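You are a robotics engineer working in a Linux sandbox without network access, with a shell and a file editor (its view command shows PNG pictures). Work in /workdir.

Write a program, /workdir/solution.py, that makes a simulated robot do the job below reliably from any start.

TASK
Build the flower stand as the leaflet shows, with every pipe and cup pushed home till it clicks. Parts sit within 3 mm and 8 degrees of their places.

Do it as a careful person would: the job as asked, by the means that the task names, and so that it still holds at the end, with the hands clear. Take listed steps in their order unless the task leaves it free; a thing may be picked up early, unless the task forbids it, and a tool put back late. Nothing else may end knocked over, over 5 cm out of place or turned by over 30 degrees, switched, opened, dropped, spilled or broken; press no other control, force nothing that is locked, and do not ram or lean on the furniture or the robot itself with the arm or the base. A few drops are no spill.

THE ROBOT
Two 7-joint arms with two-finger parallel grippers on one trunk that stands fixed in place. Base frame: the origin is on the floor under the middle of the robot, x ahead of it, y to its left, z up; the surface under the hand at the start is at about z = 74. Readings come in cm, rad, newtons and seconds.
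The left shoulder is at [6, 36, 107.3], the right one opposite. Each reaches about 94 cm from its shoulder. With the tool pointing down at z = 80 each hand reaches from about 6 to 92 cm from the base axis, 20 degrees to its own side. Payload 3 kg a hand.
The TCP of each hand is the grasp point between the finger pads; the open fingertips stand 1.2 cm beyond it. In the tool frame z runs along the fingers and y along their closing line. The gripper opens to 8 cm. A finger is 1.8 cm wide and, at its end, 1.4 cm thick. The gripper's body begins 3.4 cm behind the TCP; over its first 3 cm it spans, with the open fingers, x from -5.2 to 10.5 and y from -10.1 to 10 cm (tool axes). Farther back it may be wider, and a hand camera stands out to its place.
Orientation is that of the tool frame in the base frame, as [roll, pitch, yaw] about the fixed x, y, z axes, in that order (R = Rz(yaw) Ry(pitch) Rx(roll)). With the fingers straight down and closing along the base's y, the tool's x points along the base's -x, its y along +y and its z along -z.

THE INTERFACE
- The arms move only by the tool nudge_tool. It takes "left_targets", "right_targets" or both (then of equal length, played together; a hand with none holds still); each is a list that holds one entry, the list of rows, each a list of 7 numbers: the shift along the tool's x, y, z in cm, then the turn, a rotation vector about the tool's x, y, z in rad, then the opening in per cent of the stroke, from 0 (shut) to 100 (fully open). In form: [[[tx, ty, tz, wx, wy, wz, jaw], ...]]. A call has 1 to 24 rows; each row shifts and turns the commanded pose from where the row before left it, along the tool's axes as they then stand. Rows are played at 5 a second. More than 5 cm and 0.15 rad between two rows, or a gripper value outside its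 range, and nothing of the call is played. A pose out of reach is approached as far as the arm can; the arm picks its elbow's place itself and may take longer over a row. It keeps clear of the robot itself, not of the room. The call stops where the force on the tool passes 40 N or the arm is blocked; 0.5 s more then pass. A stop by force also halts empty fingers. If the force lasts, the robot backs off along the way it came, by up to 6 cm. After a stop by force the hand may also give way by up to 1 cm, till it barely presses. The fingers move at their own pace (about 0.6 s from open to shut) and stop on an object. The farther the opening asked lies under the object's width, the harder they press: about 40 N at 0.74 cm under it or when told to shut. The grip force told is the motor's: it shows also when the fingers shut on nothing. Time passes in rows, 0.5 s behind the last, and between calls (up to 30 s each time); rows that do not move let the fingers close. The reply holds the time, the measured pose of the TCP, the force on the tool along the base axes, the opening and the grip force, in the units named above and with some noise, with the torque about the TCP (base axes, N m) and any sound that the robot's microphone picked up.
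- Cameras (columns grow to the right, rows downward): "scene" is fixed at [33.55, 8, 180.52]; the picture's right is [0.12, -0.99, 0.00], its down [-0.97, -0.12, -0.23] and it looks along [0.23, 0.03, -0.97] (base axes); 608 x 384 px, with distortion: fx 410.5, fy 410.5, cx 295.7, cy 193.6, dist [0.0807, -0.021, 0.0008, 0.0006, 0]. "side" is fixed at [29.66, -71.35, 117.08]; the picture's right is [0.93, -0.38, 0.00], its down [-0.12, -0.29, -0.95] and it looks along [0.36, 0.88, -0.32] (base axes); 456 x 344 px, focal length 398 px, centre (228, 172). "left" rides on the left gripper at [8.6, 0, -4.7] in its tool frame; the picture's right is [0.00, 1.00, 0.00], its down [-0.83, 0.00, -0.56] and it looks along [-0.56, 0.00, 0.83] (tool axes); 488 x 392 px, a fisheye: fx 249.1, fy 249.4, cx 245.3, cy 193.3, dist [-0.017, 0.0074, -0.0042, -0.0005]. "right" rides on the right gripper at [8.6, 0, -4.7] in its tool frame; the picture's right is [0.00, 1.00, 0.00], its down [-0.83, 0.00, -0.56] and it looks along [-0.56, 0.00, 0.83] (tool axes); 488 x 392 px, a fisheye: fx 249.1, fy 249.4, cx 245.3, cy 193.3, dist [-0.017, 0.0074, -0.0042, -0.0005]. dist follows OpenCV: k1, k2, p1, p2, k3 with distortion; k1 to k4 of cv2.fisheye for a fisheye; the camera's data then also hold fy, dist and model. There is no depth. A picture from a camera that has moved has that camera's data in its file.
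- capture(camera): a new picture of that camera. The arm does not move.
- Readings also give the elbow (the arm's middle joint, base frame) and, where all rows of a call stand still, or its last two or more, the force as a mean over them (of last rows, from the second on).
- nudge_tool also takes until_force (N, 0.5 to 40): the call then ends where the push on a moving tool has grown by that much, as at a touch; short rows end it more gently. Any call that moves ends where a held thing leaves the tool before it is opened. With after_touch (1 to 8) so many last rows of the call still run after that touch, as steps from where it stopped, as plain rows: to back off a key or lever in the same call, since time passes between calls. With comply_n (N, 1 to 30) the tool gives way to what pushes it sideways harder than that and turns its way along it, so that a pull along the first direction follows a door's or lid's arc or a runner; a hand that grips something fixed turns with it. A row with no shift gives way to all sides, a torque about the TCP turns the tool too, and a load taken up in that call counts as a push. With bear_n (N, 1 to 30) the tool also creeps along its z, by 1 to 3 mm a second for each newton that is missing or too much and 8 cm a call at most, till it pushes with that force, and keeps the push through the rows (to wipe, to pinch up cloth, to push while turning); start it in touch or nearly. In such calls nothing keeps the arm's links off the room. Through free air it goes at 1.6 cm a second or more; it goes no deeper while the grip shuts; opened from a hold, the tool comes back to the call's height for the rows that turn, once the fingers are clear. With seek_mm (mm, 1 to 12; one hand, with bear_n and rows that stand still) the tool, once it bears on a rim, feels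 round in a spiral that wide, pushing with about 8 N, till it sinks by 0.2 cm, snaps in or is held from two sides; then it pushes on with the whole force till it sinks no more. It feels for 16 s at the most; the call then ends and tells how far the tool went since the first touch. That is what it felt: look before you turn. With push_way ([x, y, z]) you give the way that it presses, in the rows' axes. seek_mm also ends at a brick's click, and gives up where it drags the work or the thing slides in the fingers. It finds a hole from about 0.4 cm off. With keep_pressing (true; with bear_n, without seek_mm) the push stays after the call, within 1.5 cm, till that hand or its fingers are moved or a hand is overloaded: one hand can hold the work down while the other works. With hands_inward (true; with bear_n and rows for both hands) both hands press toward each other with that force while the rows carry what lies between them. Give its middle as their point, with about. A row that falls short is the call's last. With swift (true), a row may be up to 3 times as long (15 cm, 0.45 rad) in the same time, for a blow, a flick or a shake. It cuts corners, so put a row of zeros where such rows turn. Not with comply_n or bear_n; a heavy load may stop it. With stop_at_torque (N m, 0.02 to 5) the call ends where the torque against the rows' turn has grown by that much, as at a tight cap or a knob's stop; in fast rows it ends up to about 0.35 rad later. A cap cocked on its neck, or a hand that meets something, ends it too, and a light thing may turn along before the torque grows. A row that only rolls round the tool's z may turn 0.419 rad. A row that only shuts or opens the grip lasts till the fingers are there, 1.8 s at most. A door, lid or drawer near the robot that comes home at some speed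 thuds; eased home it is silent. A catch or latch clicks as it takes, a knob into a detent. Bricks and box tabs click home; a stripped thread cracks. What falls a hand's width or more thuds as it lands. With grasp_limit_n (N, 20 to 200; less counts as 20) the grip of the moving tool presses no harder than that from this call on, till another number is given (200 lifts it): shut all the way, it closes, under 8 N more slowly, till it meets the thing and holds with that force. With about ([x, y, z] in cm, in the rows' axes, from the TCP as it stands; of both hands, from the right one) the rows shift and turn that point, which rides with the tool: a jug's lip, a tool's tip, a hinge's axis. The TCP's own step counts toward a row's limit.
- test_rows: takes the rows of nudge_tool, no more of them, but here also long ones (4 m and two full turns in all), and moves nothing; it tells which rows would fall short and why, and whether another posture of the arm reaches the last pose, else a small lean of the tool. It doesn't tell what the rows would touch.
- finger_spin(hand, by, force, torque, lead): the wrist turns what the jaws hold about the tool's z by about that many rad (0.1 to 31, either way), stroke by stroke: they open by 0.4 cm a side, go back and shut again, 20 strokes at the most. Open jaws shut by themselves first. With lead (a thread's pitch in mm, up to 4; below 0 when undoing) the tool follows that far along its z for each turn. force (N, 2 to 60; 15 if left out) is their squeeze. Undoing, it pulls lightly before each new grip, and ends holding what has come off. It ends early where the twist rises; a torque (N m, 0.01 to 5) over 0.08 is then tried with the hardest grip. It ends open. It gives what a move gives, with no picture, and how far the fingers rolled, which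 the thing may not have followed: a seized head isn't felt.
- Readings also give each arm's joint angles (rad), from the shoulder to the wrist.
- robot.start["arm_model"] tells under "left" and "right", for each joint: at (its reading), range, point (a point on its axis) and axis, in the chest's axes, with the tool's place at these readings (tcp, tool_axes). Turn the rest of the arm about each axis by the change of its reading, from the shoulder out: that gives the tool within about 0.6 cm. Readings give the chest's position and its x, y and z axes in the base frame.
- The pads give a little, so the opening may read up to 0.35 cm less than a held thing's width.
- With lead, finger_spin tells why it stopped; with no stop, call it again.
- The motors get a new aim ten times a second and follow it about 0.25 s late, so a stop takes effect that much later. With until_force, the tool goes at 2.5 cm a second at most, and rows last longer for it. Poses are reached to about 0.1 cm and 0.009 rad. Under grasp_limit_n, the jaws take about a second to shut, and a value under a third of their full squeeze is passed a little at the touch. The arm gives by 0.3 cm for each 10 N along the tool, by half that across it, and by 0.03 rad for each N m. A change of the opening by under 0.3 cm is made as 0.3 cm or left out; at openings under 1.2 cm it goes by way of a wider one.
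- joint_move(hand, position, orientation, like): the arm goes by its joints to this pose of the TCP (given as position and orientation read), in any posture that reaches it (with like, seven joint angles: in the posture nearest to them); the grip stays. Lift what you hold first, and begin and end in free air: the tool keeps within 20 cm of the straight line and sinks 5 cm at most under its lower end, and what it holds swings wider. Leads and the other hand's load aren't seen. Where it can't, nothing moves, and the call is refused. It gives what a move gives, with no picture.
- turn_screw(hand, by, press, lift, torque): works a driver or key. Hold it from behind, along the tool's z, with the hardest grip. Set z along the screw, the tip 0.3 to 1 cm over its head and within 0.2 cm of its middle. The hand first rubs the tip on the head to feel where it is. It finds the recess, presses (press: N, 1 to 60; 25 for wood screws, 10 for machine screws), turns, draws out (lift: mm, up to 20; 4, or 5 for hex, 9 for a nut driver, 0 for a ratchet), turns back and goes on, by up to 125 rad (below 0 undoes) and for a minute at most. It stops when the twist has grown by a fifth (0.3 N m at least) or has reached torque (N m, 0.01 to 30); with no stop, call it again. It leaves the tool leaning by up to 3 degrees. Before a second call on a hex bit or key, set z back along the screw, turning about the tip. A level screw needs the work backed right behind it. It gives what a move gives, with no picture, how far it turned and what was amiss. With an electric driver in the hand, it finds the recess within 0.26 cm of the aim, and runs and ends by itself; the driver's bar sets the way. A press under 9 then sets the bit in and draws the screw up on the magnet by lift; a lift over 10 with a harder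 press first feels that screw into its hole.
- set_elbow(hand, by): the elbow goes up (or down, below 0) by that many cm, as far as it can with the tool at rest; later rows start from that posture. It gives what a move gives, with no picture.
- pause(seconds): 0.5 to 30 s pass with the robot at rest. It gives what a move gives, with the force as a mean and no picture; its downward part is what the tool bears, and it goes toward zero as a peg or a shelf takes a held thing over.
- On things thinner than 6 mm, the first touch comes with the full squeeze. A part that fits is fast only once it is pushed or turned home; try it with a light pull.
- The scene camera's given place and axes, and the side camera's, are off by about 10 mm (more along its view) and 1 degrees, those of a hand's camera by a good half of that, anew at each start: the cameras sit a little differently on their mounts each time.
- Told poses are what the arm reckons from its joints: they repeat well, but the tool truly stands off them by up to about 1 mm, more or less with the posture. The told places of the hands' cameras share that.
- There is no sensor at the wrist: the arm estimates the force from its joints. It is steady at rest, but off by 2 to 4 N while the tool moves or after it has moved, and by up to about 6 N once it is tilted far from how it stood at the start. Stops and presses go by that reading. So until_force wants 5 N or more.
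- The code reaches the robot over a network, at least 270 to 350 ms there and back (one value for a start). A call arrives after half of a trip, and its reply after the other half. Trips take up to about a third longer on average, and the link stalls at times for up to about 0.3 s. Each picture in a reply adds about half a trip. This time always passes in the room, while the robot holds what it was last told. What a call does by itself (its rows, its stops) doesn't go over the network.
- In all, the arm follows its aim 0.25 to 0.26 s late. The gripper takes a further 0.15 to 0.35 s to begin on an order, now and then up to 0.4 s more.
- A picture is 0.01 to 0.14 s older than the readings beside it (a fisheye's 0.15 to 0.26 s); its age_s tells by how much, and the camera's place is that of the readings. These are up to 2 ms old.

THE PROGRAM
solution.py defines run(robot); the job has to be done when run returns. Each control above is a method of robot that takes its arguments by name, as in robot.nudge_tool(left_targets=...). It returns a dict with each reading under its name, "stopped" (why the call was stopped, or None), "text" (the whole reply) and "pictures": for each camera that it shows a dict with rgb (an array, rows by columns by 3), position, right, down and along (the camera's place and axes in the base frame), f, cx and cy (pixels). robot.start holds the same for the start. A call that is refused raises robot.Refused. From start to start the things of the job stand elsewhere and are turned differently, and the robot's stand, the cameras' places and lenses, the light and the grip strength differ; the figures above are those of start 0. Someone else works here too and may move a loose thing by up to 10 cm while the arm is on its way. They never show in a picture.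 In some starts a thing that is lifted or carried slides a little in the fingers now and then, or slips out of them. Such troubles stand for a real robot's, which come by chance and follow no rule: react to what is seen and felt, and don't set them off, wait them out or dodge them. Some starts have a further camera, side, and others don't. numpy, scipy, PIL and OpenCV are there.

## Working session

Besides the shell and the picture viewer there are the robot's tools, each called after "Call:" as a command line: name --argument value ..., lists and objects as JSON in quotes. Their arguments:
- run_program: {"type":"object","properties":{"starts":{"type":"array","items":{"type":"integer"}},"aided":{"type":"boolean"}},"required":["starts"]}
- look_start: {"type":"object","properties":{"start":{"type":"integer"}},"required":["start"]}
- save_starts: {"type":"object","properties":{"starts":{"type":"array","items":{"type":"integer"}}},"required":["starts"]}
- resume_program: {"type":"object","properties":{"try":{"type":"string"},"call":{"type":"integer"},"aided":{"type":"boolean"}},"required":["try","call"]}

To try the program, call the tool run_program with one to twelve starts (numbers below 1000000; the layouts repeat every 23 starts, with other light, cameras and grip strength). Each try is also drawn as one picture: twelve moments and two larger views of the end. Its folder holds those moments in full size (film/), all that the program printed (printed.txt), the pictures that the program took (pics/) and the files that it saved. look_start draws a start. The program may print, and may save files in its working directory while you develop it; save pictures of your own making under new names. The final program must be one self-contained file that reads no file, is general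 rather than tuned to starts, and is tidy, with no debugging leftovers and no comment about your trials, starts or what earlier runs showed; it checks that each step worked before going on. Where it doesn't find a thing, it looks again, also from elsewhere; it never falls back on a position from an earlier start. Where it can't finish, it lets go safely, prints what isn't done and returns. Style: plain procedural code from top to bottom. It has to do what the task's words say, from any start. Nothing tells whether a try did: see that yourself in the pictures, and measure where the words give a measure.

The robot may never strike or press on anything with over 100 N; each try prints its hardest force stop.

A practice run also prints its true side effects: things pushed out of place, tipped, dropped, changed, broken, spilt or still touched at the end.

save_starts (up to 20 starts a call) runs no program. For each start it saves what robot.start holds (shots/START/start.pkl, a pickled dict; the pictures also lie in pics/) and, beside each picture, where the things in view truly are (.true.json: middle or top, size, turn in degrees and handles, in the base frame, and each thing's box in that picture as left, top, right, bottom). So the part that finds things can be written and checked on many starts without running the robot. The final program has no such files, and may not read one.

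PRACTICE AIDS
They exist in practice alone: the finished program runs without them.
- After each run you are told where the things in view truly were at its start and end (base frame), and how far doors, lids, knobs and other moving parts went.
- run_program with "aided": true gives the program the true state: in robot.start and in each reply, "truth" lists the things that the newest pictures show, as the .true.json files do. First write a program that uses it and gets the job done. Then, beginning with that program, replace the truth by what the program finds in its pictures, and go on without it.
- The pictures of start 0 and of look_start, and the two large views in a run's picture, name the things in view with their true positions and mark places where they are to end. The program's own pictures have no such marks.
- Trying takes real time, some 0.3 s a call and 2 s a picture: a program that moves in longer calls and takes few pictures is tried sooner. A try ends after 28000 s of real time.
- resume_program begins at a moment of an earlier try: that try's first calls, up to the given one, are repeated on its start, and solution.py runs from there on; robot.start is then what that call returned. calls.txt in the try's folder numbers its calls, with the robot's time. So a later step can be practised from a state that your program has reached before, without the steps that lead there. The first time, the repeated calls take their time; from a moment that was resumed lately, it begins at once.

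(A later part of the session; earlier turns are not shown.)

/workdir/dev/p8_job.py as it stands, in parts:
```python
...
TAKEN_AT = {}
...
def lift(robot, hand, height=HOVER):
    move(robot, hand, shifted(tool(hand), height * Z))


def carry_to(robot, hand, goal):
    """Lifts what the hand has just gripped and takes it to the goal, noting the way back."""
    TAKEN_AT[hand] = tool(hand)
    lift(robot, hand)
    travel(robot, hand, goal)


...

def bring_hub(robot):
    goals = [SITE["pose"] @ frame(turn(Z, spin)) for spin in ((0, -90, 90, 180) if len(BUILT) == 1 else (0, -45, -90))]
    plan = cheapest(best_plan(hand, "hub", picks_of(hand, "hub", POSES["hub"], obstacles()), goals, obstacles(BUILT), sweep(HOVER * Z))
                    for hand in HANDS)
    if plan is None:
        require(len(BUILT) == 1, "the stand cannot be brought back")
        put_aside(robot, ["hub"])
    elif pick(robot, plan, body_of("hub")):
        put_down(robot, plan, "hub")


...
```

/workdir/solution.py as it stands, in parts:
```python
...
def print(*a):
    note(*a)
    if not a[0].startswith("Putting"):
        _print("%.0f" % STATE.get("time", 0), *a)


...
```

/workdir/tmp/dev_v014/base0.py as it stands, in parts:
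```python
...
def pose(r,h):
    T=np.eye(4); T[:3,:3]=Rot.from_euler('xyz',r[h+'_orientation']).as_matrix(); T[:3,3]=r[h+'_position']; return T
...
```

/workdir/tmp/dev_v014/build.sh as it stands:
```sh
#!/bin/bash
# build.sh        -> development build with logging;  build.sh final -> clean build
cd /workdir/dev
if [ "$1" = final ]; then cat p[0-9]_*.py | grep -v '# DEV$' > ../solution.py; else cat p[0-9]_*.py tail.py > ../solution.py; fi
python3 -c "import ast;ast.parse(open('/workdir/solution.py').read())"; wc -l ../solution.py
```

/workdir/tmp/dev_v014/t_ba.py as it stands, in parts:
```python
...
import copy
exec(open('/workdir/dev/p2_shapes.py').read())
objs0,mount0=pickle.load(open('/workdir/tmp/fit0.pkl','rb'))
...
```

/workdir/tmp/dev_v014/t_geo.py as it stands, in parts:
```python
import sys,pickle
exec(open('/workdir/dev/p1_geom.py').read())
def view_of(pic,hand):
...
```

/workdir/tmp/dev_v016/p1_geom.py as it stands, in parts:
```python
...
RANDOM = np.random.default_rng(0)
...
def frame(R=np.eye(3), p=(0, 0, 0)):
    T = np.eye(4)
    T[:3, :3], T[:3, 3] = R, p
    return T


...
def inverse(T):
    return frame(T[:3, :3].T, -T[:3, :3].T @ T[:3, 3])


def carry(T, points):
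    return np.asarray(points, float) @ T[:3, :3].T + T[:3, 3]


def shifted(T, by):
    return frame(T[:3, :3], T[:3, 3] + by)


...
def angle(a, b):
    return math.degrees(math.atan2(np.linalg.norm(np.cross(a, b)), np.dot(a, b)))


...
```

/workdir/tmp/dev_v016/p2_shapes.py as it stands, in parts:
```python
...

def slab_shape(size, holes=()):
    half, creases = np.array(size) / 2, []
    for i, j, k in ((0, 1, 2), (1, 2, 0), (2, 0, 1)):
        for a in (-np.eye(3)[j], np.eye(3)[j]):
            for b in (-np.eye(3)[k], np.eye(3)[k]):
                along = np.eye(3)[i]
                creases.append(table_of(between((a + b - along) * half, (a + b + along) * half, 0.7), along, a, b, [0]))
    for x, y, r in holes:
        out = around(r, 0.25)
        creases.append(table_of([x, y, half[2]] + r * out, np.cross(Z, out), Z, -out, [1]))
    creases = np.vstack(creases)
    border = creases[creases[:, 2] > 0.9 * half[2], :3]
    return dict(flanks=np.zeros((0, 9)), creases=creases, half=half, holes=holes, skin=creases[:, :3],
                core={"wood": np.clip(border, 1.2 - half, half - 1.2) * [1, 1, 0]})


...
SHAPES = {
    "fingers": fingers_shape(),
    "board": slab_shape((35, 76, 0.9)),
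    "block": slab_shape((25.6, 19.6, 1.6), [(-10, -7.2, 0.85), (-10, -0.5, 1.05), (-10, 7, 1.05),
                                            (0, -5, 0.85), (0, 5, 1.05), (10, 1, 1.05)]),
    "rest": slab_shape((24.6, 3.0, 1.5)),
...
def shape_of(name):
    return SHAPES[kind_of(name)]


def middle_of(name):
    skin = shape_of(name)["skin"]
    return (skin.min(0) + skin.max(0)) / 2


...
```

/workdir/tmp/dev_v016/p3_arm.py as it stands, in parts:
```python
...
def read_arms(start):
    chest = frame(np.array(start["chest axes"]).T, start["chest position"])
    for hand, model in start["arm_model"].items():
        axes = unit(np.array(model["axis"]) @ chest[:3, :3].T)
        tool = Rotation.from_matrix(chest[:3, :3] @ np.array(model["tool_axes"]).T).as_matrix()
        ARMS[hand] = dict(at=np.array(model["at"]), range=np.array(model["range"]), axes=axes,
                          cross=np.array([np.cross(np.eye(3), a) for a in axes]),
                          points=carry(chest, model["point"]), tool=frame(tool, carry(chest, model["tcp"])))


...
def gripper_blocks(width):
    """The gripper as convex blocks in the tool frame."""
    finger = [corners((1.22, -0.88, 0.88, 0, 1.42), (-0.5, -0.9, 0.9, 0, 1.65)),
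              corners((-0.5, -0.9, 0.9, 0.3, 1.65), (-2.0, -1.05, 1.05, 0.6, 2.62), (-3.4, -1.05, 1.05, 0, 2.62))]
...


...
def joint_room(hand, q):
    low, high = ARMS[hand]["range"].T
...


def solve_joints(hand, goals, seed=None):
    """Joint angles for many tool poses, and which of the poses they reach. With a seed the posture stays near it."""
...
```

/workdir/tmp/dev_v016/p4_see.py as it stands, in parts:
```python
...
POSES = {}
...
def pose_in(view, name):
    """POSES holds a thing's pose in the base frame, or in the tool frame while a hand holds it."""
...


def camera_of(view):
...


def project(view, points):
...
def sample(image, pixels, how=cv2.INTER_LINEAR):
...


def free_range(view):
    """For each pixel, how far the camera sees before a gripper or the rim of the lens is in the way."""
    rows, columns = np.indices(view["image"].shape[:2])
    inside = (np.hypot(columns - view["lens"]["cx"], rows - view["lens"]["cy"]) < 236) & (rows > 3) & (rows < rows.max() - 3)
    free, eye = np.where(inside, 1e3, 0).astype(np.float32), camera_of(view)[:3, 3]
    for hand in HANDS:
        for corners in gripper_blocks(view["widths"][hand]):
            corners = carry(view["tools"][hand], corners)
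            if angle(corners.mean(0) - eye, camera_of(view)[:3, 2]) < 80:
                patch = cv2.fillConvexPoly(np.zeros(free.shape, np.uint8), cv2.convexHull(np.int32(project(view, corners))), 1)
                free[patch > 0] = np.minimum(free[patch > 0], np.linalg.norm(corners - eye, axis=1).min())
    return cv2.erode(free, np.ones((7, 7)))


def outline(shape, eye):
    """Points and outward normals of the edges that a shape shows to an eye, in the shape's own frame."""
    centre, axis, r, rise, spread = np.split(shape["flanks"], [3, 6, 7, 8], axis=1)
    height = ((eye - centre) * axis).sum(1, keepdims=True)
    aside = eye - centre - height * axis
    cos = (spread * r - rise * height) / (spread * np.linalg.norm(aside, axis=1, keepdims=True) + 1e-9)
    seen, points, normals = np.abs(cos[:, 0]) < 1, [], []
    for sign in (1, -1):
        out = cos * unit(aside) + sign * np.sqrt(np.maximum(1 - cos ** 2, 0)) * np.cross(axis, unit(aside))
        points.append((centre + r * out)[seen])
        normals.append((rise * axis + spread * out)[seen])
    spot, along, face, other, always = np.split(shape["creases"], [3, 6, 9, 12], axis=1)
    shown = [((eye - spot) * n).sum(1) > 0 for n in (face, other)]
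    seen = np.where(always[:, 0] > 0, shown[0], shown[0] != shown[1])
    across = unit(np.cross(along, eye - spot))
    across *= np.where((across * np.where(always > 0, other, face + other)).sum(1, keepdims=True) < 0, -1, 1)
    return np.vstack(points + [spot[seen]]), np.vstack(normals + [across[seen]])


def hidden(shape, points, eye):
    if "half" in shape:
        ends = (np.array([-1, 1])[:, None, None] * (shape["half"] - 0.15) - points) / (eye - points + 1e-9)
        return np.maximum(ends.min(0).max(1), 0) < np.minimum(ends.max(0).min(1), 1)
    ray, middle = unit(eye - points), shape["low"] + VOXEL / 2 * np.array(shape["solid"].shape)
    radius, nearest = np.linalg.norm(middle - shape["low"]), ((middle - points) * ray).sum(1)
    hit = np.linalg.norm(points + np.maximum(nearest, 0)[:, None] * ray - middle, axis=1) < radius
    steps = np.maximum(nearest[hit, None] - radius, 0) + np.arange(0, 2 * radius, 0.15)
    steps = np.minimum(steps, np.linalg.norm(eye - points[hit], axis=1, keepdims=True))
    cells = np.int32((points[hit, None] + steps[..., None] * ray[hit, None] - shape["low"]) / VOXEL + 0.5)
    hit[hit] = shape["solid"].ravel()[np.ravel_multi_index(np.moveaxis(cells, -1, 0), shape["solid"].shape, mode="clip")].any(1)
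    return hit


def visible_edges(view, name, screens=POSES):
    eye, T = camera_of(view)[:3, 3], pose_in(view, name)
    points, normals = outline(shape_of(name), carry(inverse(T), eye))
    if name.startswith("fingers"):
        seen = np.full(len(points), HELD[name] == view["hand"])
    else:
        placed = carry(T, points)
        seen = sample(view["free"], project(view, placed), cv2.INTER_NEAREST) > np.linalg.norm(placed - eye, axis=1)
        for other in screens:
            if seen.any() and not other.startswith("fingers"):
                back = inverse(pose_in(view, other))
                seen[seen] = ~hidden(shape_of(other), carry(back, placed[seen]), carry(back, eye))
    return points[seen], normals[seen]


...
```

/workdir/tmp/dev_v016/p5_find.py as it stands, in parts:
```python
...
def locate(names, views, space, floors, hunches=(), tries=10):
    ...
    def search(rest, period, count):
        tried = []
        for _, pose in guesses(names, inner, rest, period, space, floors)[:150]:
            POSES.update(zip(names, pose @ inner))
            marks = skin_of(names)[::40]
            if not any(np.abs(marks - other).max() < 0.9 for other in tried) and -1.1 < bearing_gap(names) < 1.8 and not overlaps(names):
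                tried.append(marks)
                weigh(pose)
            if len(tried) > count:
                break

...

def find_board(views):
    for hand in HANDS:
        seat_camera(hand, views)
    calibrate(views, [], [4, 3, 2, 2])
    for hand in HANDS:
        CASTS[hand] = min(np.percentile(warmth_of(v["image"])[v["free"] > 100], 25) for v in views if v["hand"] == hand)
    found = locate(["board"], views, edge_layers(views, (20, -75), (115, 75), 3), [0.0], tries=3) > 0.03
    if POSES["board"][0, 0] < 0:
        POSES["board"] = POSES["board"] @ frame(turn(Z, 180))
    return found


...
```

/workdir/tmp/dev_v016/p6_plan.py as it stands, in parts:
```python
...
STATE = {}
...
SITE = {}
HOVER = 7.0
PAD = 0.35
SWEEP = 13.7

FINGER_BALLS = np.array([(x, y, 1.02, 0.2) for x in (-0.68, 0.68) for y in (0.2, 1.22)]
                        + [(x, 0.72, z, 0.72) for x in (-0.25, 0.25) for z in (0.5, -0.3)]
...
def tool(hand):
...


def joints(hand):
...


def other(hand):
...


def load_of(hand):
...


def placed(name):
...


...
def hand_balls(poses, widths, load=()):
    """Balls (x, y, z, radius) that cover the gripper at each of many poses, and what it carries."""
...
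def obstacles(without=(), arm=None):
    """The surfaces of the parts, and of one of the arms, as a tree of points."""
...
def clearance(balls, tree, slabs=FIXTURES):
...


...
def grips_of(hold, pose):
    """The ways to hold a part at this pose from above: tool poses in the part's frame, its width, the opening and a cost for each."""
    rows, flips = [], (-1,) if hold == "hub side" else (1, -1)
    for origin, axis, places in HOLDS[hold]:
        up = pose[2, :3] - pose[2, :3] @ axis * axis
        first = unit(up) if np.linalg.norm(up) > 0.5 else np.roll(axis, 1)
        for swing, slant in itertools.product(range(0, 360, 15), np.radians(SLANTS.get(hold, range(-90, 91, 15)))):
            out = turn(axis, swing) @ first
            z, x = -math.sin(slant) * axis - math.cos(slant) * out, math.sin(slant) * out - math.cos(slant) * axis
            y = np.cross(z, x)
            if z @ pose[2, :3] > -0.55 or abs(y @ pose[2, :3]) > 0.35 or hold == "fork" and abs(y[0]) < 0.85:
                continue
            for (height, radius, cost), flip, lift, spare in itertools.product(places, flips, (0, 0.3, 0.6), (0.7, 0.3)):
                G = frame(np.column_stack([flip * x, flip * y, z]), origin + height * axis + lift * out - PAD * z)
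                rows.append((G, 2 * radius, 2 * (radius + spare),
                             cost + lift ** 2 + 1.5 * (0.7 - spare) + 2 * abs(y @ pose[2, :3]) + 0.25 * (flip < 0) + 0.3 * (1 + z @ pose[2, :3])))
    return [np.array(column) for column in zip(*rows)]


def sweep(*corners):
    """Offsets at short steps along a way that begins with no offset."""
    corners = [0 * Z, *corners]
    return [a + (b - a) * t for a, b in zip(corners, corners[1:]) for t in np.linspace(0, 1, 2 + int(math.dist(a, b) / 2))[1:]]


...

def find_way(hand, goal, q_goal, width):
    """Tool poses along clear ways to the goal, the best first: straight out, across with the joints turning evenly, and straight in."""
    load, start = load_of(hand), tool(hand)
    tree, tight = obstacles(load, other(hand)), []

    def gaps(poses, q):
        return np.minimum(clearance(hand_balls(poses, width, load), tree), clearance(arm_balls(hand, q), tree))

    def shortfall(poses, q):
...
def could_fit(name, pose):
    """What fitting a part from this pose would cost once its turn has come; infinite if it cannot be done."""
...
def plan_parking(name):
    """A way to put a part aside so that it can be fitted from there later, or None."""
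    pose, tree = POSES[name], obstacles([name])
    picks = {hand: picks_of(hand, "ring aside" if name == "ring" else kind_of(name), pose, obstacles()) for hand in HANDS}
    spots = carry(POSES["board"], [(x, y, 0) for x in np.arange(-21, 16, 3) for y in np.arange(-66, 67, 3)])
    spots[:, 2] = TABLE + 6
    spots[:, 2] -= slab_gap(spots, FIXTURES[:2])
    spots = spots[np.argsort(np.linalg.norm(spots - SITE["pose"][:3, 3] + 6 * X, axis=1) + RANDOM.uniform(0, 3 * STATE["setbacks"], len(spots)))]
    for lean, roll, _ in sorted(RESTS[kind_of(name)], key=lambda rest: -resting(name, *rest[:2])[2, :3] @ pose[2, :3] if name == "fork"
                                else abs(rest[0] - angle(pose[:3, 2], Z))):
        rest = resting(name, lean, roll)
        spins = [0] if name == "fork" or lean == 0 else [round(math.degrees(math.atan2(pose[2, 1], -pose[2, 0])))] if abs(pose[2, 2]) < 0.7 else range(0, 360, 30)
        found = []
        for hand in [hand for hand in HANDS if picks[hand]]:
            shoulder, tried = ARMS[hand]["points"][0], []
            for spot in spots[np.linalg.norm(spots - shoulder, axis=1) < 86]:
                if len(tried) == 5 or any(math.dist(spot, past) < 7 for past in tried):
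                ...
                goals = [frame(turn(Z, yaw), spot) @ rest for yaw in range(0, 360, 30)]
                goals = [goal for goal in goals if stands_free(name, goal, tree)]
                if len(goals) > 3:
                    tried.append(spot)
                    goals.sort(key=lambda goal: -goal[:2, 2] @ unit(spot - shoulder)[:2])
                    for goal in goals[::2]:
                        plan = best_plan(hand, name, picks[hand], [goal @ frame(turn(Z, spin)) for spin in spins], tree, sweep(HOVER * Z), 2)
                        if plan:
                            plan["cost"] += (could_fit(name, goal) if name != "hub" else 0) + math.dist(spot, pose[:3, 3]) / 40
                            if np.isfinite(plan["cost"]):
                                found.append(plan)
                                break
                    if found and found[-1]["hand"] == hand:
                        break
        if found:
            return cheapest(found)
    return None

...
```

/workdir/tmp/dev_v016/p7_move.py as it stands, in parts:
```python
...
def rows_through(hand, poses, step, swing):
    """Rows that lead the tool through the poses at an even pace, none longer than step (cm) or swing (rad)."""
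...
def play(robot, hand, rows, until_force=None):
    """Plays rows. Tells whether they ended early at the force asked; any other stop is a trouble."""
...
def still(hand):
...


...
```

```bash
cd /workdir; cp -r dev tmp/dev_v016b 2>/dev/null
python3 - <<'EOF'
import re
p='/workdir/dev/p6_plan.py'; s=open(p).read()
s=s.replace('''SWEEP = 13.7
''','''SWEEP = 13.7
WELL_INSIDE = 9.0
''')
s=s.replace('''def find_way(hand, goal, q_goal, width):''','''def short_of_inside(points):
    """How much nearer to the table's front edge, which runs along the board's, points lie than is safe for a loose part."""
    return np.maximum(WELL_INSIDE - SHAPES["board"]["half"][0] - carry(inverse(POSES["board"]), points)[..., 0], 0)


def way_up(hand):
    """Tool poses that lift a load off its place: from near the table's edge slantwise in over the table, where there is room."""
    start, load = tool(hand), load_of(hand)
    inward = POSES["board"][:3, 0] * short_of_inside(carry(placed(load[0]), middle_of(load[0])))
    tree = obstacles(load, other(hand))
    for straight, share in itertools.product((1.2, 2.4, 3.6), (1, 0.6)) if inward.any() else ():
        way = np.array([shifted(start, straight * Z + t * (share * inward + (HOVER - straight) * Z)) for t in np.linspace(0, 1, 10)])
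        q, reached = solve_joints(hand, way, joints(hand))
        gaps = clearance(hand_balls(way, STATE[hand + "_gripper_width"], load), tree)
        if reached.all() and joint_room(hand, q).min() > 0.12 and q[:, 3].min() > 0.6 and (gaps > np.linspace(0.3, 1.5, 10)).all():
            return [way[0], way[-1]]
    return [shifted(start, HOVER * Z)]


def find_way(hand, goal, q_goal, width):''')
s=s.replace('''    spots = spots[np.argsort(np.linalg.norm(spots - SITE["pose"][:3, 3] + 6 * X, axis=1) + RANDOM.uniform(0, 3 * STATE["setbacks"], len(spots)))]
''','''    remoteness = np.linalg.norm(spots - SITE["pose"][:3, 3] + 6 * X, axis=1) + 3 * short_of_inside(spots)
    spots = spots[np.argsort(remoteness + RANDOM.uniform(0, 3 * STATE["setbacks"], len(spots)))]
''')
s=s.replace('''plan["cost"] += (could_fit(name, goal) if name != "hub" else 0) + math.dist(spot, pose[:3, 3]) / 40
''','''plan["cost"] += (could_fit(name, goal) if name != "hub" else 0) + math.dist(spot, pose[:3, 3]) / 40 + short_of_inside(spot) / 5
''')
open(p,'w').write(s)
p='/workdir/dev/p8_job.py'; s=open(p).read()
s=s.replace('''    TAKEN_AT[hand] = tool(hand)
    lift(robot, hand)
''','''    TAKEN_AT[hand] = tool(hand)
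    play(robot, hand, rows_through(hand, way_up(hand), 1.5, 0.06) + still(hand))
''')
open(p,'w').write(s)
EOF
cat dev/lib.py | head -30
export OMP_NUM_THREADS=1
(python3 dev/mock.py 0 1 2 3 4 5 6 7 8 9 10 11 > tmp/m1.txt 2>&1 &) ; timeout 570 python3 dev/mock.py 12 13 14 15 16 17 18 19 20 21 22 > tmp/m2.txt 2>&1; cat tmp/m1.txt tmp/m2.txt
```

```text
import sys,pickle,json,glob,time,traceback

for f in sorted(glob.glob('/workdir/dev/p[0-9]_*.py')): exec(compile(open(f).read(),f,'exec'))
np.set_printoptions(precision=2,suppress=True,linewidth=170)
def load(run):
    L=pickle.load(open('/workdir/runs/%s/log.pkl'%run,'rb'))
    return [make_view(l[1],l[3]['pictures'][l[1]],l[2]) for l in L],L
def virtual(view,target,up,size,px):
    c=camera_of(view)[:3,3]; a=unit(target-c); r=unit(np.cross(a,up)); d=np.cross(a,r)
    g=(np.arange(px)-(px-1)/2)*size/px
    im=sample(view['lens']['rgb'].astype(np.float32),project(view,target+g[None,:,None]*r+g[:,None,None]*d),cv2.INTER_CUBIC)
    def to(Q):
        Q=np.asarray(Q)-c; Q=Q/(Q@a)[:,None]*np.linalg.norm(target-c)
        return np.stack([Q@r,Q@d],-1)*px/size+(px-1)/2
    return np.clip(im,0,255).astype(np.uint8),to
def tile(out,fn,cols):
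    while len(out)%cols: out.append(out[0]*0)
    cv2.imwrite(fn,np.vstack([np.hstack(out[i:i+cols]) for i in range(0,len(out),cols)])[...,::-1])
def closeup(v,nm,size,px=400,gain=1.3):
    P,N=visible_edges(v,nm); T=pose_in(v,nm); c=carry(T,shape_of(nm)['creases'][:,:3]); P=carry(T,P)
    im,to=virtual(v,(c.max(0)+c.min(0))/2,camera_of(v)[:3,1],size,px); im=cv2.convertScaleAbs(im,alpha=gain)
    for u in to(P): cv2.circle(im,tuple(np.round(u*8).astype(int)),8,(255,0,0),-1,cv2.LINE_AA,3)
    return im
def overlay(v,scale=1.5,names=None):
    im=cv2.resize(v['lens']['rgb'],None,fx=scale,fy=scale,interpolation=cv2.INTER_CUBIC)
    m=cv2.resize((v['free']<100).astype(np.uint8),im.shape[1::-1]); im[cv2.Canny(m*255,50,100)>0]=(0,0,255)
    for nm in names or POSES:
        P,N=visible_edges(v,nm)
        if len(P):
            for u in project(v,carry(pose_in(v,nm),P)): cv2.circle(im,tuple(np.round(((u+.5)*scale-.5)*8).astype(int)),5,(255,0,0),-1,cv2.LINE_AA,3)
0 cpu 46 robot 719 calls 241 site [-0. -0.] 90 | wi:1.5 > na:1.9 > up.4.3 > lo.3.0 > ri.3.6 > hu.0.3 > hu:0.9 le.0.7 up:0.9 ri.1.6 fo:0.6 fo.0.5 lo.1.0 sh:0.7 wi.0.3 na:1.3 
     edge: leg 1 from 6 to 18 least 6 at6 8 top 84; short riser from 2 to 12 least 2 at6 2 top 108
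1 cpu 37 robot 637 calls 215 site [4. 0.] 90 | up:3.5 > ri.3.4 > hu.0.3 > hu:0.9 le.0.7 up:1.6 ri.1.6 fo:0.3 fo.0.5 lo:2.6 > lo:0.9 sh:1.2 wi:0.4 na:1.1 
     edge: hub from 4 to 22 least 4 at6 8 top 87; leg 1 from 6 to 22 least 6 at6 8 top 85; long riser from 0 to 15 least 0 at6 0 top 90; wide cup from 3 to 16 least 3 at6 6 top 119; narrow cup from 4 to 27 least 4 at6 8 top 116
2 cpu 35 robot 701 calls 233 site [-4.  5.] 60 | lo.4.4 > up:5.6 > fo:5.9 > hu.0.4 > hu:0.9 le.0.8 up:1.9 ri.2.3 fo:3.0 fo.0.5 lo.1.8 sh:4.0 wi:0.4 na:3.6 > na:1.3 
     edge: long riser from 5 to 12 least 5 at6 7 top 87; hub from 4 to 14 least 4 at6 8 top 87; leg 1 from 6 to 17 least 6 at6 8 top 85; short riser from 2 to 9 least 2 at6 8 top 112
3 cpu 30 robot 630 calls 213 site [ 0. -0.] 90 | na.1.3 > ri.3.4 > hu.0.3 > hu:0.9 le.0.6 up.0.7 ri.1.6 fo:1.8 fo.0.5 lo:0.8 sh:3.8 wi.0.4 na:0.5 
     edge: leg 1 from 6 to 18 least 6 at6 8 top 84; upright from -1 to 17 least -1 at6 7 top 101; wide cup from 1 to 23 least 1 at6 7 top 115
4 cpu 41 robot 669 calls 228 site [-0.  0.] 90 | wi:1.2 > na:2.1 > fo.3.7 > ri.3.6 > hu.0.3 > hu:0.9 le.1.0 up:3.1 ri:1.6 fo.1.3 fo.0.5 lo:1.0 sh:2.2 wi:0.4 na:0.8 
     edge: hub from 1 to 18 least 1 at6 7 top 87; leg 1 from 5 to 18 least 5 at6 8 top 85; long riser from 4 to 12 least 4 at6 8 top 108
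5 cpu 34 robot 655 calls 218 site [2. 2.] 90 | up.2.6 > fo:2.9 > sh:2.6 > hu:0.3 > hu:0.9 le.1.0 up.0.9 ri.2.0 fo:1.5 fo.0.5 lo:1.2 sh:1.5 wi:0.4 na.1.8 
     edge: leg 1 from 6 to 19 least 6 at6 8 top 85; long riser from 7 to 25 least 5 at6 7 top 116; narrow cup from -1 to 14 least -1 at6 7 top 109
6 cpu 33 robot 633 calls 214 site [4. 5.] 60 | wi.1.2 > hu:0.3 > hu:0.9 le.0.8 up.1.1 ri.1.5 fo:2.5 fo.0.5 lo:5.0 > lo:0.8 sh:2.4 wi.0.4 na:1.5 
     edge: leg 1 from 6 to 25 least 6 at6 8 top 85; upright from -0 to 22 least -0 at6 7 top 101; long riser from 3 to 15 least 3 at6 8 top 86
7 cpu 36 robot 628 calls 211 site [2. 2.] 90 | up:2.1 > ri:3.3 > hu.0.3 > hu:0.9 le.1.0 up:1.0 ri:1.5 fo:1.5 fo.0.5 lo:2.3 sh:1.7 wi:0.4 na.1.3 
     edge: leg 1 from 6 to 19 least 6 at6 8 top 85; long riser from 4 to 25 least 4 at6 8 top 105; short riser from 4 to 14 least 4 at6 8 top 112; narrow cup from 2 to 14 least 2 at6 8 top 109
8 cpu 40 robot 685 calls 230 site [2. 1.] 90 | wi:1.3 > fo:3.6 > ri.3.4 > hu:0.3 > hu:0.9 le.0.7 up:2.1 ri.1.6 fo:1.4 fo.0.5 lo:1.7 sh.4.5 > sh.1.4 wi.0.3 na:0.6 
     edge: wide cup from 4 to 12 least 4 at6 8 top 88; leg 1 from 6 to 20 least 6 at6 8 top 85; long riser from 5 to 25 least 5 at6 8 top 104
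9 cpu 38 robot 652 calls 219 site [-2.  4.] 60 | ri:3.0 > hu.0.3 > hu:0.9 le.1.6 up:1.0 ri.1.6 fo:0.3 fo:0.5 lo:2.5 na:3.0 > [Pushing the short riser into the open.] shove [-0.  1.  0.] 1.8 3.9 sh.1.6 wi:0.4 na:1.1 
     edge: hub from 5 to 16 least 5 at6 8 top 87; leg 1 from 6 to 19 least 6 at6 8 top 85; upright from 3 to 16 least 3 at6 8 top 98
12 cpu 40 robot 635 calls 217 site [4. 1.] 90 | na.1.8 > up.2.7 > ri:3.6 > hu:0.4 > hu:0.9 le.1.6 up:0.9 ri:1.6 fo:0.3 fo:0.5 lo:0.9 sh:1.5 wi.0.4 na:0.7 
     edge: hub from -2 to 22 least -2 at6 7 top 87; leg 1 from 6 to 21 least 6 at6 8 top 85; long riser from 1 to 22 least 1 at6 7 top 111
13 cpu 40 robot 706 calls 233 site [-4.  1.] 90 | wi:1.0 > up.3.3 > lo:3.9 > hu.0.3 > hu:0.9 le.0.7 up.0.8 ri.1.6 fo:5.7 > fo.1.6 fo.0.5 lo:2.1 sh:2.5 wi:0.3 na.1.6 
     edge: leg 1 from 6 to 14 least 6 at6 8 top 85; short riser from -2 to 19 least -2 at6 4 top 108; narrow cup from -0 to 19 least -0 at6 4 top 123
14 cpu 33 robot 580 calls 196 site [4. 4.] 60 | ri.3.4 > hu:0.3 > hu:0.9 le.1.0 up:0.8 ri.1.6 fo:0.4 fo.0.5 lo.1.8 sh.1.3 wi:0.5 na:0.8 
     edge: leg 1 from 6 to 25 least 6 at6 8 top 84; upright from 3 to 22 least 3 at6 8 top 97; long riser from 1 to 17 least 1 at6 5 top 119; narrow cup from 6 to 26 least 6 at6 8 top 112
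15 cpu 35 robot 652 calls 219 site [-4.  5.] 60 | na:1.2 > up:3.3 > ri:4.0 > hu.0.3 > hu:0.9 le.0.7 up:1.8 ri:1.6 fo:0.3 fo.0.5 lo:1.0 sh.2.2 wi:1.3 na:0.5 
     edge: leg 1 from 6 to 17 least 6 at6 8 top 85; long riser from 5 to 9 least 5 at6 8 top 108; short riser from 1 to 18 least 1 at6 5 top 124
16 cpu 38 robot 593 calls 202 site [4. 2.] 90 | ri:3.0 > hu:0.3 > hu:0.9 le.0.7 up:0.9 ri:1.6 fo:0.3 fo.0.5 lo.2.3 [Pushing the short riser into the open.] shove [-0.  1.  0.] 1.8 3.8 sh:1.4 wi.0.4 na:0.6 
     edge: leg 1 from 6 to 21 least 6 at6 8 top 85; upright from 5 to 21 least 5 at6 8 top 101; long riser from -2 to 21 least -2 at6 7 top 111; wide cup from 1 to 21 least 1 at6 7 top 115
17 cpu 40 robot 679 calls 227 site [-0.  1.] 90 | na:1.7 > sh.3.1 > ri.4.4 > hu.0.3 > hu:0.9 le.0.7 up:1.4 ri.1.6 fo:6.7 > fo:3.3 fo:0.5 lo:4.4 sh.1.1 wi:0.4 na:0.5 
     edge: short riser from 5 to 12 least 5 at6 8 top 87; leg 1 from 6 to 17 least 6 at6 8 top 85; long riser from 1 to 18 least 1 at6 1 top 111; wide cup from 3 to 18 least 3 at6 8 top 112
18 cpu 32 robot 622 calls 209 site [-4.  1.] 90 | na:1.8 > ri.5.1 > hu:0.3 > hu:1.1 le.0.6 up:2.3 ri.1.6 fo:5.0 fo.0.5 lo:1.9 sh:0.9 wi:0.4 na:1.7 
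     edge: leg 1 from 6 to 14 least 6 at6 8 top 85; upright from -0 to 14 least -0 at6 7 top 97; long riser from 1 to 14 least 1 at6 7 top 104; short riser from 1 to 14 least -3 at6 7 top 119; wide cup from 5 to 14 least 5 at6 8 top 115
19 cpu 37 robot 590 calls 200 site [-0.  1.] 90 | ri:3.5 > hu.0.3 > hu:0.9 le.0.8 up:0.8 ri.1.6 fo:0.3 fo:0.5 lo:1.2 sh:3.6 wi.0.4 na.1.5 
     edge: leg 1 from 6 to 17 least 6 at6 8 top 85; upright from 2 to 18 least 2 at6 7 top 97; short riser from 16 to 18 least 4 at6 16 top 112; wide cup from 4 to 18 least 4 at6 8 top 115; narrow cup from 2 to 18 least 1 at6 5 top 113
20 cpu 33 robot 634 calls 214 site [2. 1.] 90 | wi:1.0 > up:2.5 > hu.0.3 > hu:0.9 le.0.9 up:1.2 ri.1.3 fo:0.3 fo.0.5 lo.1.6 sh.2.2 wi:0.4 na:1.2 
     edge: leg 1 from 6 to 19 least 6 at6 8 top 85; long riser from 1 to 20 least 1 at6 7 top 116; short riser from -0 to 20 least -0 at6 7 top 121
21 cpu 36 robot 684 calls 234 site [-4.  5.] 60 | wi:1.1 > na:3.0 > lo.4.1 > hu.0.5 > hu:0.9 le.0.7 up:3.6 ri.1.4 fo.4.7 > fo.1.8 fo.0.5 lo.1.8 sh:1.8 wi.0.4 na:0.6 
     edge: hub from -2 to 14 least -2 at6 7 top 87; leg 1 from 6 to 17 least 6 at6 8 top 85; upright from 3 to 14 least 3 at6 6 top 94; short riser from 3 to 18 least 3 at6 8 top 105
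22 cpu 44 robot 674 calls 228 site [-4.  5.] 60 | wi:0.9 > ri:3.3 > hu.0.3 > hu:0.9 le.1.0 [Pushing the upright into the open.] shove [ 0. -1.  0.] 3.5 4.9 up:6.1 > up.1.0 ri:1.5 fo:3.2 fo.0.5 lo:1.0 sh:2.6 wi:0.4 na:0.5 
     edge: leg 1 from 6 to 17 least 6 at6 8 top 85; upright from 3 to 12 least 3 at6 8 top 88; narrow cup from 2 to 11 least 2 at6 8 top 112
```

```bash
cd /workdir; sleep 45; tail -4 tmp/m1.txt
python3 - <<'EOF'
p='/workdir/dev/p6_plan.py'; s=open(p).read()
s=s.replace('''if inward.any() else ():''','''if np.linalg.norm(inward) > 4 else ():''')
open(p,'w').write(s)
p='/workdir/dev/p1_geom.py'; s=open(p).read()
if not s.startswith('"""'):
    s='''"""Builds the flower stand in the leaflet's order: four legs into the hub, the upright, the ring over it,
the fork along a pair of legs, the two risers and the two cups.

The hand cameras survey the table, and every thing is found by fitting its known shape to the edges in their pictures.
Each grip is planned so that the part can go from where it lies straight to its seat. The part and its seat are measured
again from close by, the part is felt in, and it is pushed till it clicks. After any setback the hands are freed, the
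table is surveyed anew and the work goes on from what is seen. Lengths are in cm; poses are 4 x 4 matrices.
"""

'''+s
open(p,'w').write(s)
EOF
dev/build.sh final; cp solution.py tmp/final_try.py
cat > tmp/unused.py <<'EOF'
import ast,builtins,collections,sys
src=open('/workdir/solution.py').read(); t=ast.parse(src)
loads=collections.Counter(n.id for n in ast.walk(t) if isinstance(n,ast.Name) and isinstance(n.ctx,ast.Load))
top=set()
for n in t.body:
    if isinstance(n,ast.FunctionDef):
        if n.name in top: print('twice',n.name)
        top.add(n.name)
    elif isinstance(n,ast.Assign):
        top|={m.id for tt in n.targets for m in ast.walk(tt) if isinstance(m,ast.Name)}
    elif isinstance(n,(ast.Import,ast.ImportFrom)): top|={a.asname or a.name for a in n.names}
print('unused top',[k for k in top if not loads[k]])
for f in t.body:
    if isinstance(f,ast.FunctionDef):
        st={n.id for n in ast.walk(f) if isinstance(n,ast.Name) and isinstance(n.ctx,ast.Store)}|{a.arg for n in ast.walk(f) if isinstance(n,ast.arguments) for a in n.args}|{n.name for n in ast.walk(f) if isinstance(n,(ast.FunctionDef,ast.ExceptHandler)) and n is not f}
        ld={n.id for n in ast.walk(f) if isinstance(n,ast.Name) and isinstance(n.ctx,ast.Load)}
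        if st-ld-{'_'}: print(f.name,'unused local',st-ld-{'_'})
        if ld-st-top-set(dir(builtins)): print(f.name,'UNDEFINED',ld-st-top-set(dir(builtins)))
        if st&top: print(f.name,'shadows',st&top)
L=[len(l) for l in src.split('\n')]; print('lines',len(L),'>140',sum(l>140 for l in L),'>120',sum(l>120 for l in L),'max',max(L))
print('no docstring:',[f.name for f in t.body if isinstance(f,ast.FunctionDef) and not ast.get_docstring(f) and f.end_lineno-f.lineno>7])
EOF
python3 tmp/unused.py; dev/build.sh
```

```text
10 cpu 41 robot 664 calls 224 site [2. 3.] 90 | wi.0.9 > up:2.7 > ri.3.7 > hu:0.3 > hu:0.9 le.0.8 up:1.2 ri.1.6 fo:1.1 fo.0.5 lo:1.7 sh:1.2 wi.0.3 na:0.9 
     edge: hub from 3 to 19 least 3 at6 8 top 87; leg 1 from 6 to 19 least 6 at6 8 top 85; short riser from -2 to 14 least -2 at6 6 top 108
11 cpu 40 robot 704 calls 235 site [-4.  3.] 90 | up:3.8 > lo.4.2 > sh:2.3 > hu.0.3 > hu:0.9 le.0.6 up:2.6 ri.4.1 fo:6.3 > fo:3.5 fo.0.5 lo.1.8 sh:0.9 wi:0.6 na:2.6 
     edge: short riser from 4 to 23 least 4 at6 8 top 85; leg 1 from 6 to 14 least 6 at6 8 top 85
1873 ../solution.py
unused top ['run']
table_of UNDEFINED {'columns'}
turned_shape UNDEFINED {'pieces'}
read_arms shadows {'tool'}
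corners UNDEFINED {'sections'}
free_range shadows {'corners'}
outline shadows {'other'}
visible_edges shadows {'placed', 'other'}
locate shadows {'other'}
grips_of shadows {'lift'}
sweep shadows {'corners'}
lines 1874 >140 17 >120 111 max 162
no docstring: ['slab_shape', 'hidden', 'visible_edges', 'find_board', 'bring_hub', 'run']
1952 ../solution.py
```

```bash
cd /workdir; python3 - <<'EOF'
def sub(p,*pairs):
    p='/workdir/dev/'+p; s=open(p).read()
    for a,b in pairs:
        assert s.count(a)==1,(a,s.count(a))
        s=s.replace(a,b)
    open(p,'w').write(s)
sub('p3_arm.py',
 ('        tool = Rotation.from_matrix(chest','        tool_axes = Rotation.from_matrix(chest'),('tool=frame(tool, carry','tool=frame(tool_axes, carry'))
sub('p4_see.py',
 ('''        for corners in gripper_blocks(view["widths"][hand]):
            corners = carry(view["tools"][hand], corners)
            if angle(corners.mean(0) - eye, camera_of(view)[:3, 2]) < 80:
                patch = cv2.fillConvexPoly(np.zeros(free.shape, np.uint8), cv2.convexHull(np.int32(project(view, corners))), 1)
                free[patch > 0] = np.minimum(free[patch > 0], np.linalg.norm(corners - eye, axis=1).min())
''','''        for block in gripper_blocks(view["widths"][hand]):
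            block = carry(view["tools"][hand], block)
            if angle(block.mean(0) - eye, camera_of(view)[:3, 2]) < 80:
                patch = cv2.fillConvexPoly(np.zeros(free.shape, np.uint8), cv2.convexHull(np.int32(project(view, block))), 1)
                free[patch > 0] = np.minimum(free[patch > 0], np.linalg.norm(block - eye, axis=1).min())
'''),
 ('spot, along, face, other, always =','spot, along, face, beyond, always ='),('for n in (face, other)]','for n in (face, beyond)]'),
 ('np.where(always > 0, other, face + other)','np.where(always > 0, beyond, face + beyond)'),
 ('''def hidden(shape, points, eye):
''','''def hidden(shape, points, eye):
    """Which points a shape hides from an eye, all in the shape's own frame."""
'''),
 ('''def visible_edges(view, name, screens=POSES):
''','''def visible_edges(view, name, screens=POSES):
    """The part of a thing's outline that neither the grippers nor the screens cover in a view."""
'''),
 ('''        placed = carry(T, points)
        seen = sample(view["free"], project(view, placed), cv2.INTER_NEAREST) > np.linalg.norm(placed - eye, axis=1)
        for other in screens:
            if seen.any() and not other.startswith("fingers"):
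                back = inverse(pose_in(view, other))
                seen[seen] = ~hidden(shape_of(other), carry(back, placed[seen]), carry(back, eye))
''','''        spots = carry(T, points)
        seen = sample(view["free"], project(view, spots), cv2.INTER_NEAREST) > np.linalg.norm(spots - eye, axis=1)
        for screen in screens:
            if seen.any() and not screen.startswith("fingers"):
                back = inverse(pose_in(view, screen))
                seen[seen] = ~hidden(shape_of(screen), carry(back, spots[seen]), carry(back, eye))
'''))
sub('p5_find.py',('np.abs(marks - other).max() < 0.9 for other in tried','np.abs(marks - past).max() < 0.9 for past in tried'),
 ('''def find_board(views):
''','''def find_board(views):
    """Seats the cameras, notes their colour casts and finds the board, with its x axis away from the robot."""
'''))
sub('p2_shapes.py',('''def slab_shape(size, holes=()):
''','''def slab_shape(size, holes=()):
    """The edges of a wooden slab, and of the holes (x, y, radius) in its top."""
'''))
sub('p6_plan.py',('flip, lift, spare in','flip, proud, spare in'),('+ lift * out - PAD','+ proud * out - PAD'),('cost + lift ** 2','cost + proud ** 2'),
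 ('''def sweep(*corners):
    """Offsets at short steps along a way that begins with no offset."""
    corners = [0 * Z, *corners]
    return [a + (b - a) * t for a, b in zip(corners, corners[1:])''','''def sweep(*stops):
    """Offsets at short steps along a way that begins with no offset."""
    stops = [0 * Z, *stops]
    return [a + (b - a) * t for a, b in zip(stops, stops[1:])'''))
sub('p8_job.py',('''def bring_hub(robot):
''','''def bring_hub(robot):
    """Sets the hub, with whatever is built on it, down at the site."""
'''))
EOF
dev/build.sh final; python3 tmp/unused.py; dev/build.sh; export OMP_NUM_THREADS=1; python3 dev/mock.py 12
```

```text
1878 ../solution.py
unused top ['run']
table_of UNDEFINED {'columns'}
turned_shape UNDEFINED {'pieces'}
corners UNDEFINED {'sections'}
lines 1879 >140 17 >120 111 max 162
no docstring: ['run']
1957 ../solution.py
12 cpu 52 robot 635 calls 217 site [4. 1.] 90 | na.1.8 > up.2.7 > ri:3.6 > hu:0.4 > hu:0.9 le.1.6 up:0.9 ri:1.6 fo:0.3 fo:0.5 lo:0.9 sh:1.5 wi.0.4 na:0.7 
     edge: hub from -2 to 22 least -2 at6 7 top 87; leg 1 from 5 to 21 least 5 at6 5 top 85; long riser from 1 to 22 least 1 at6 7 top 111
```

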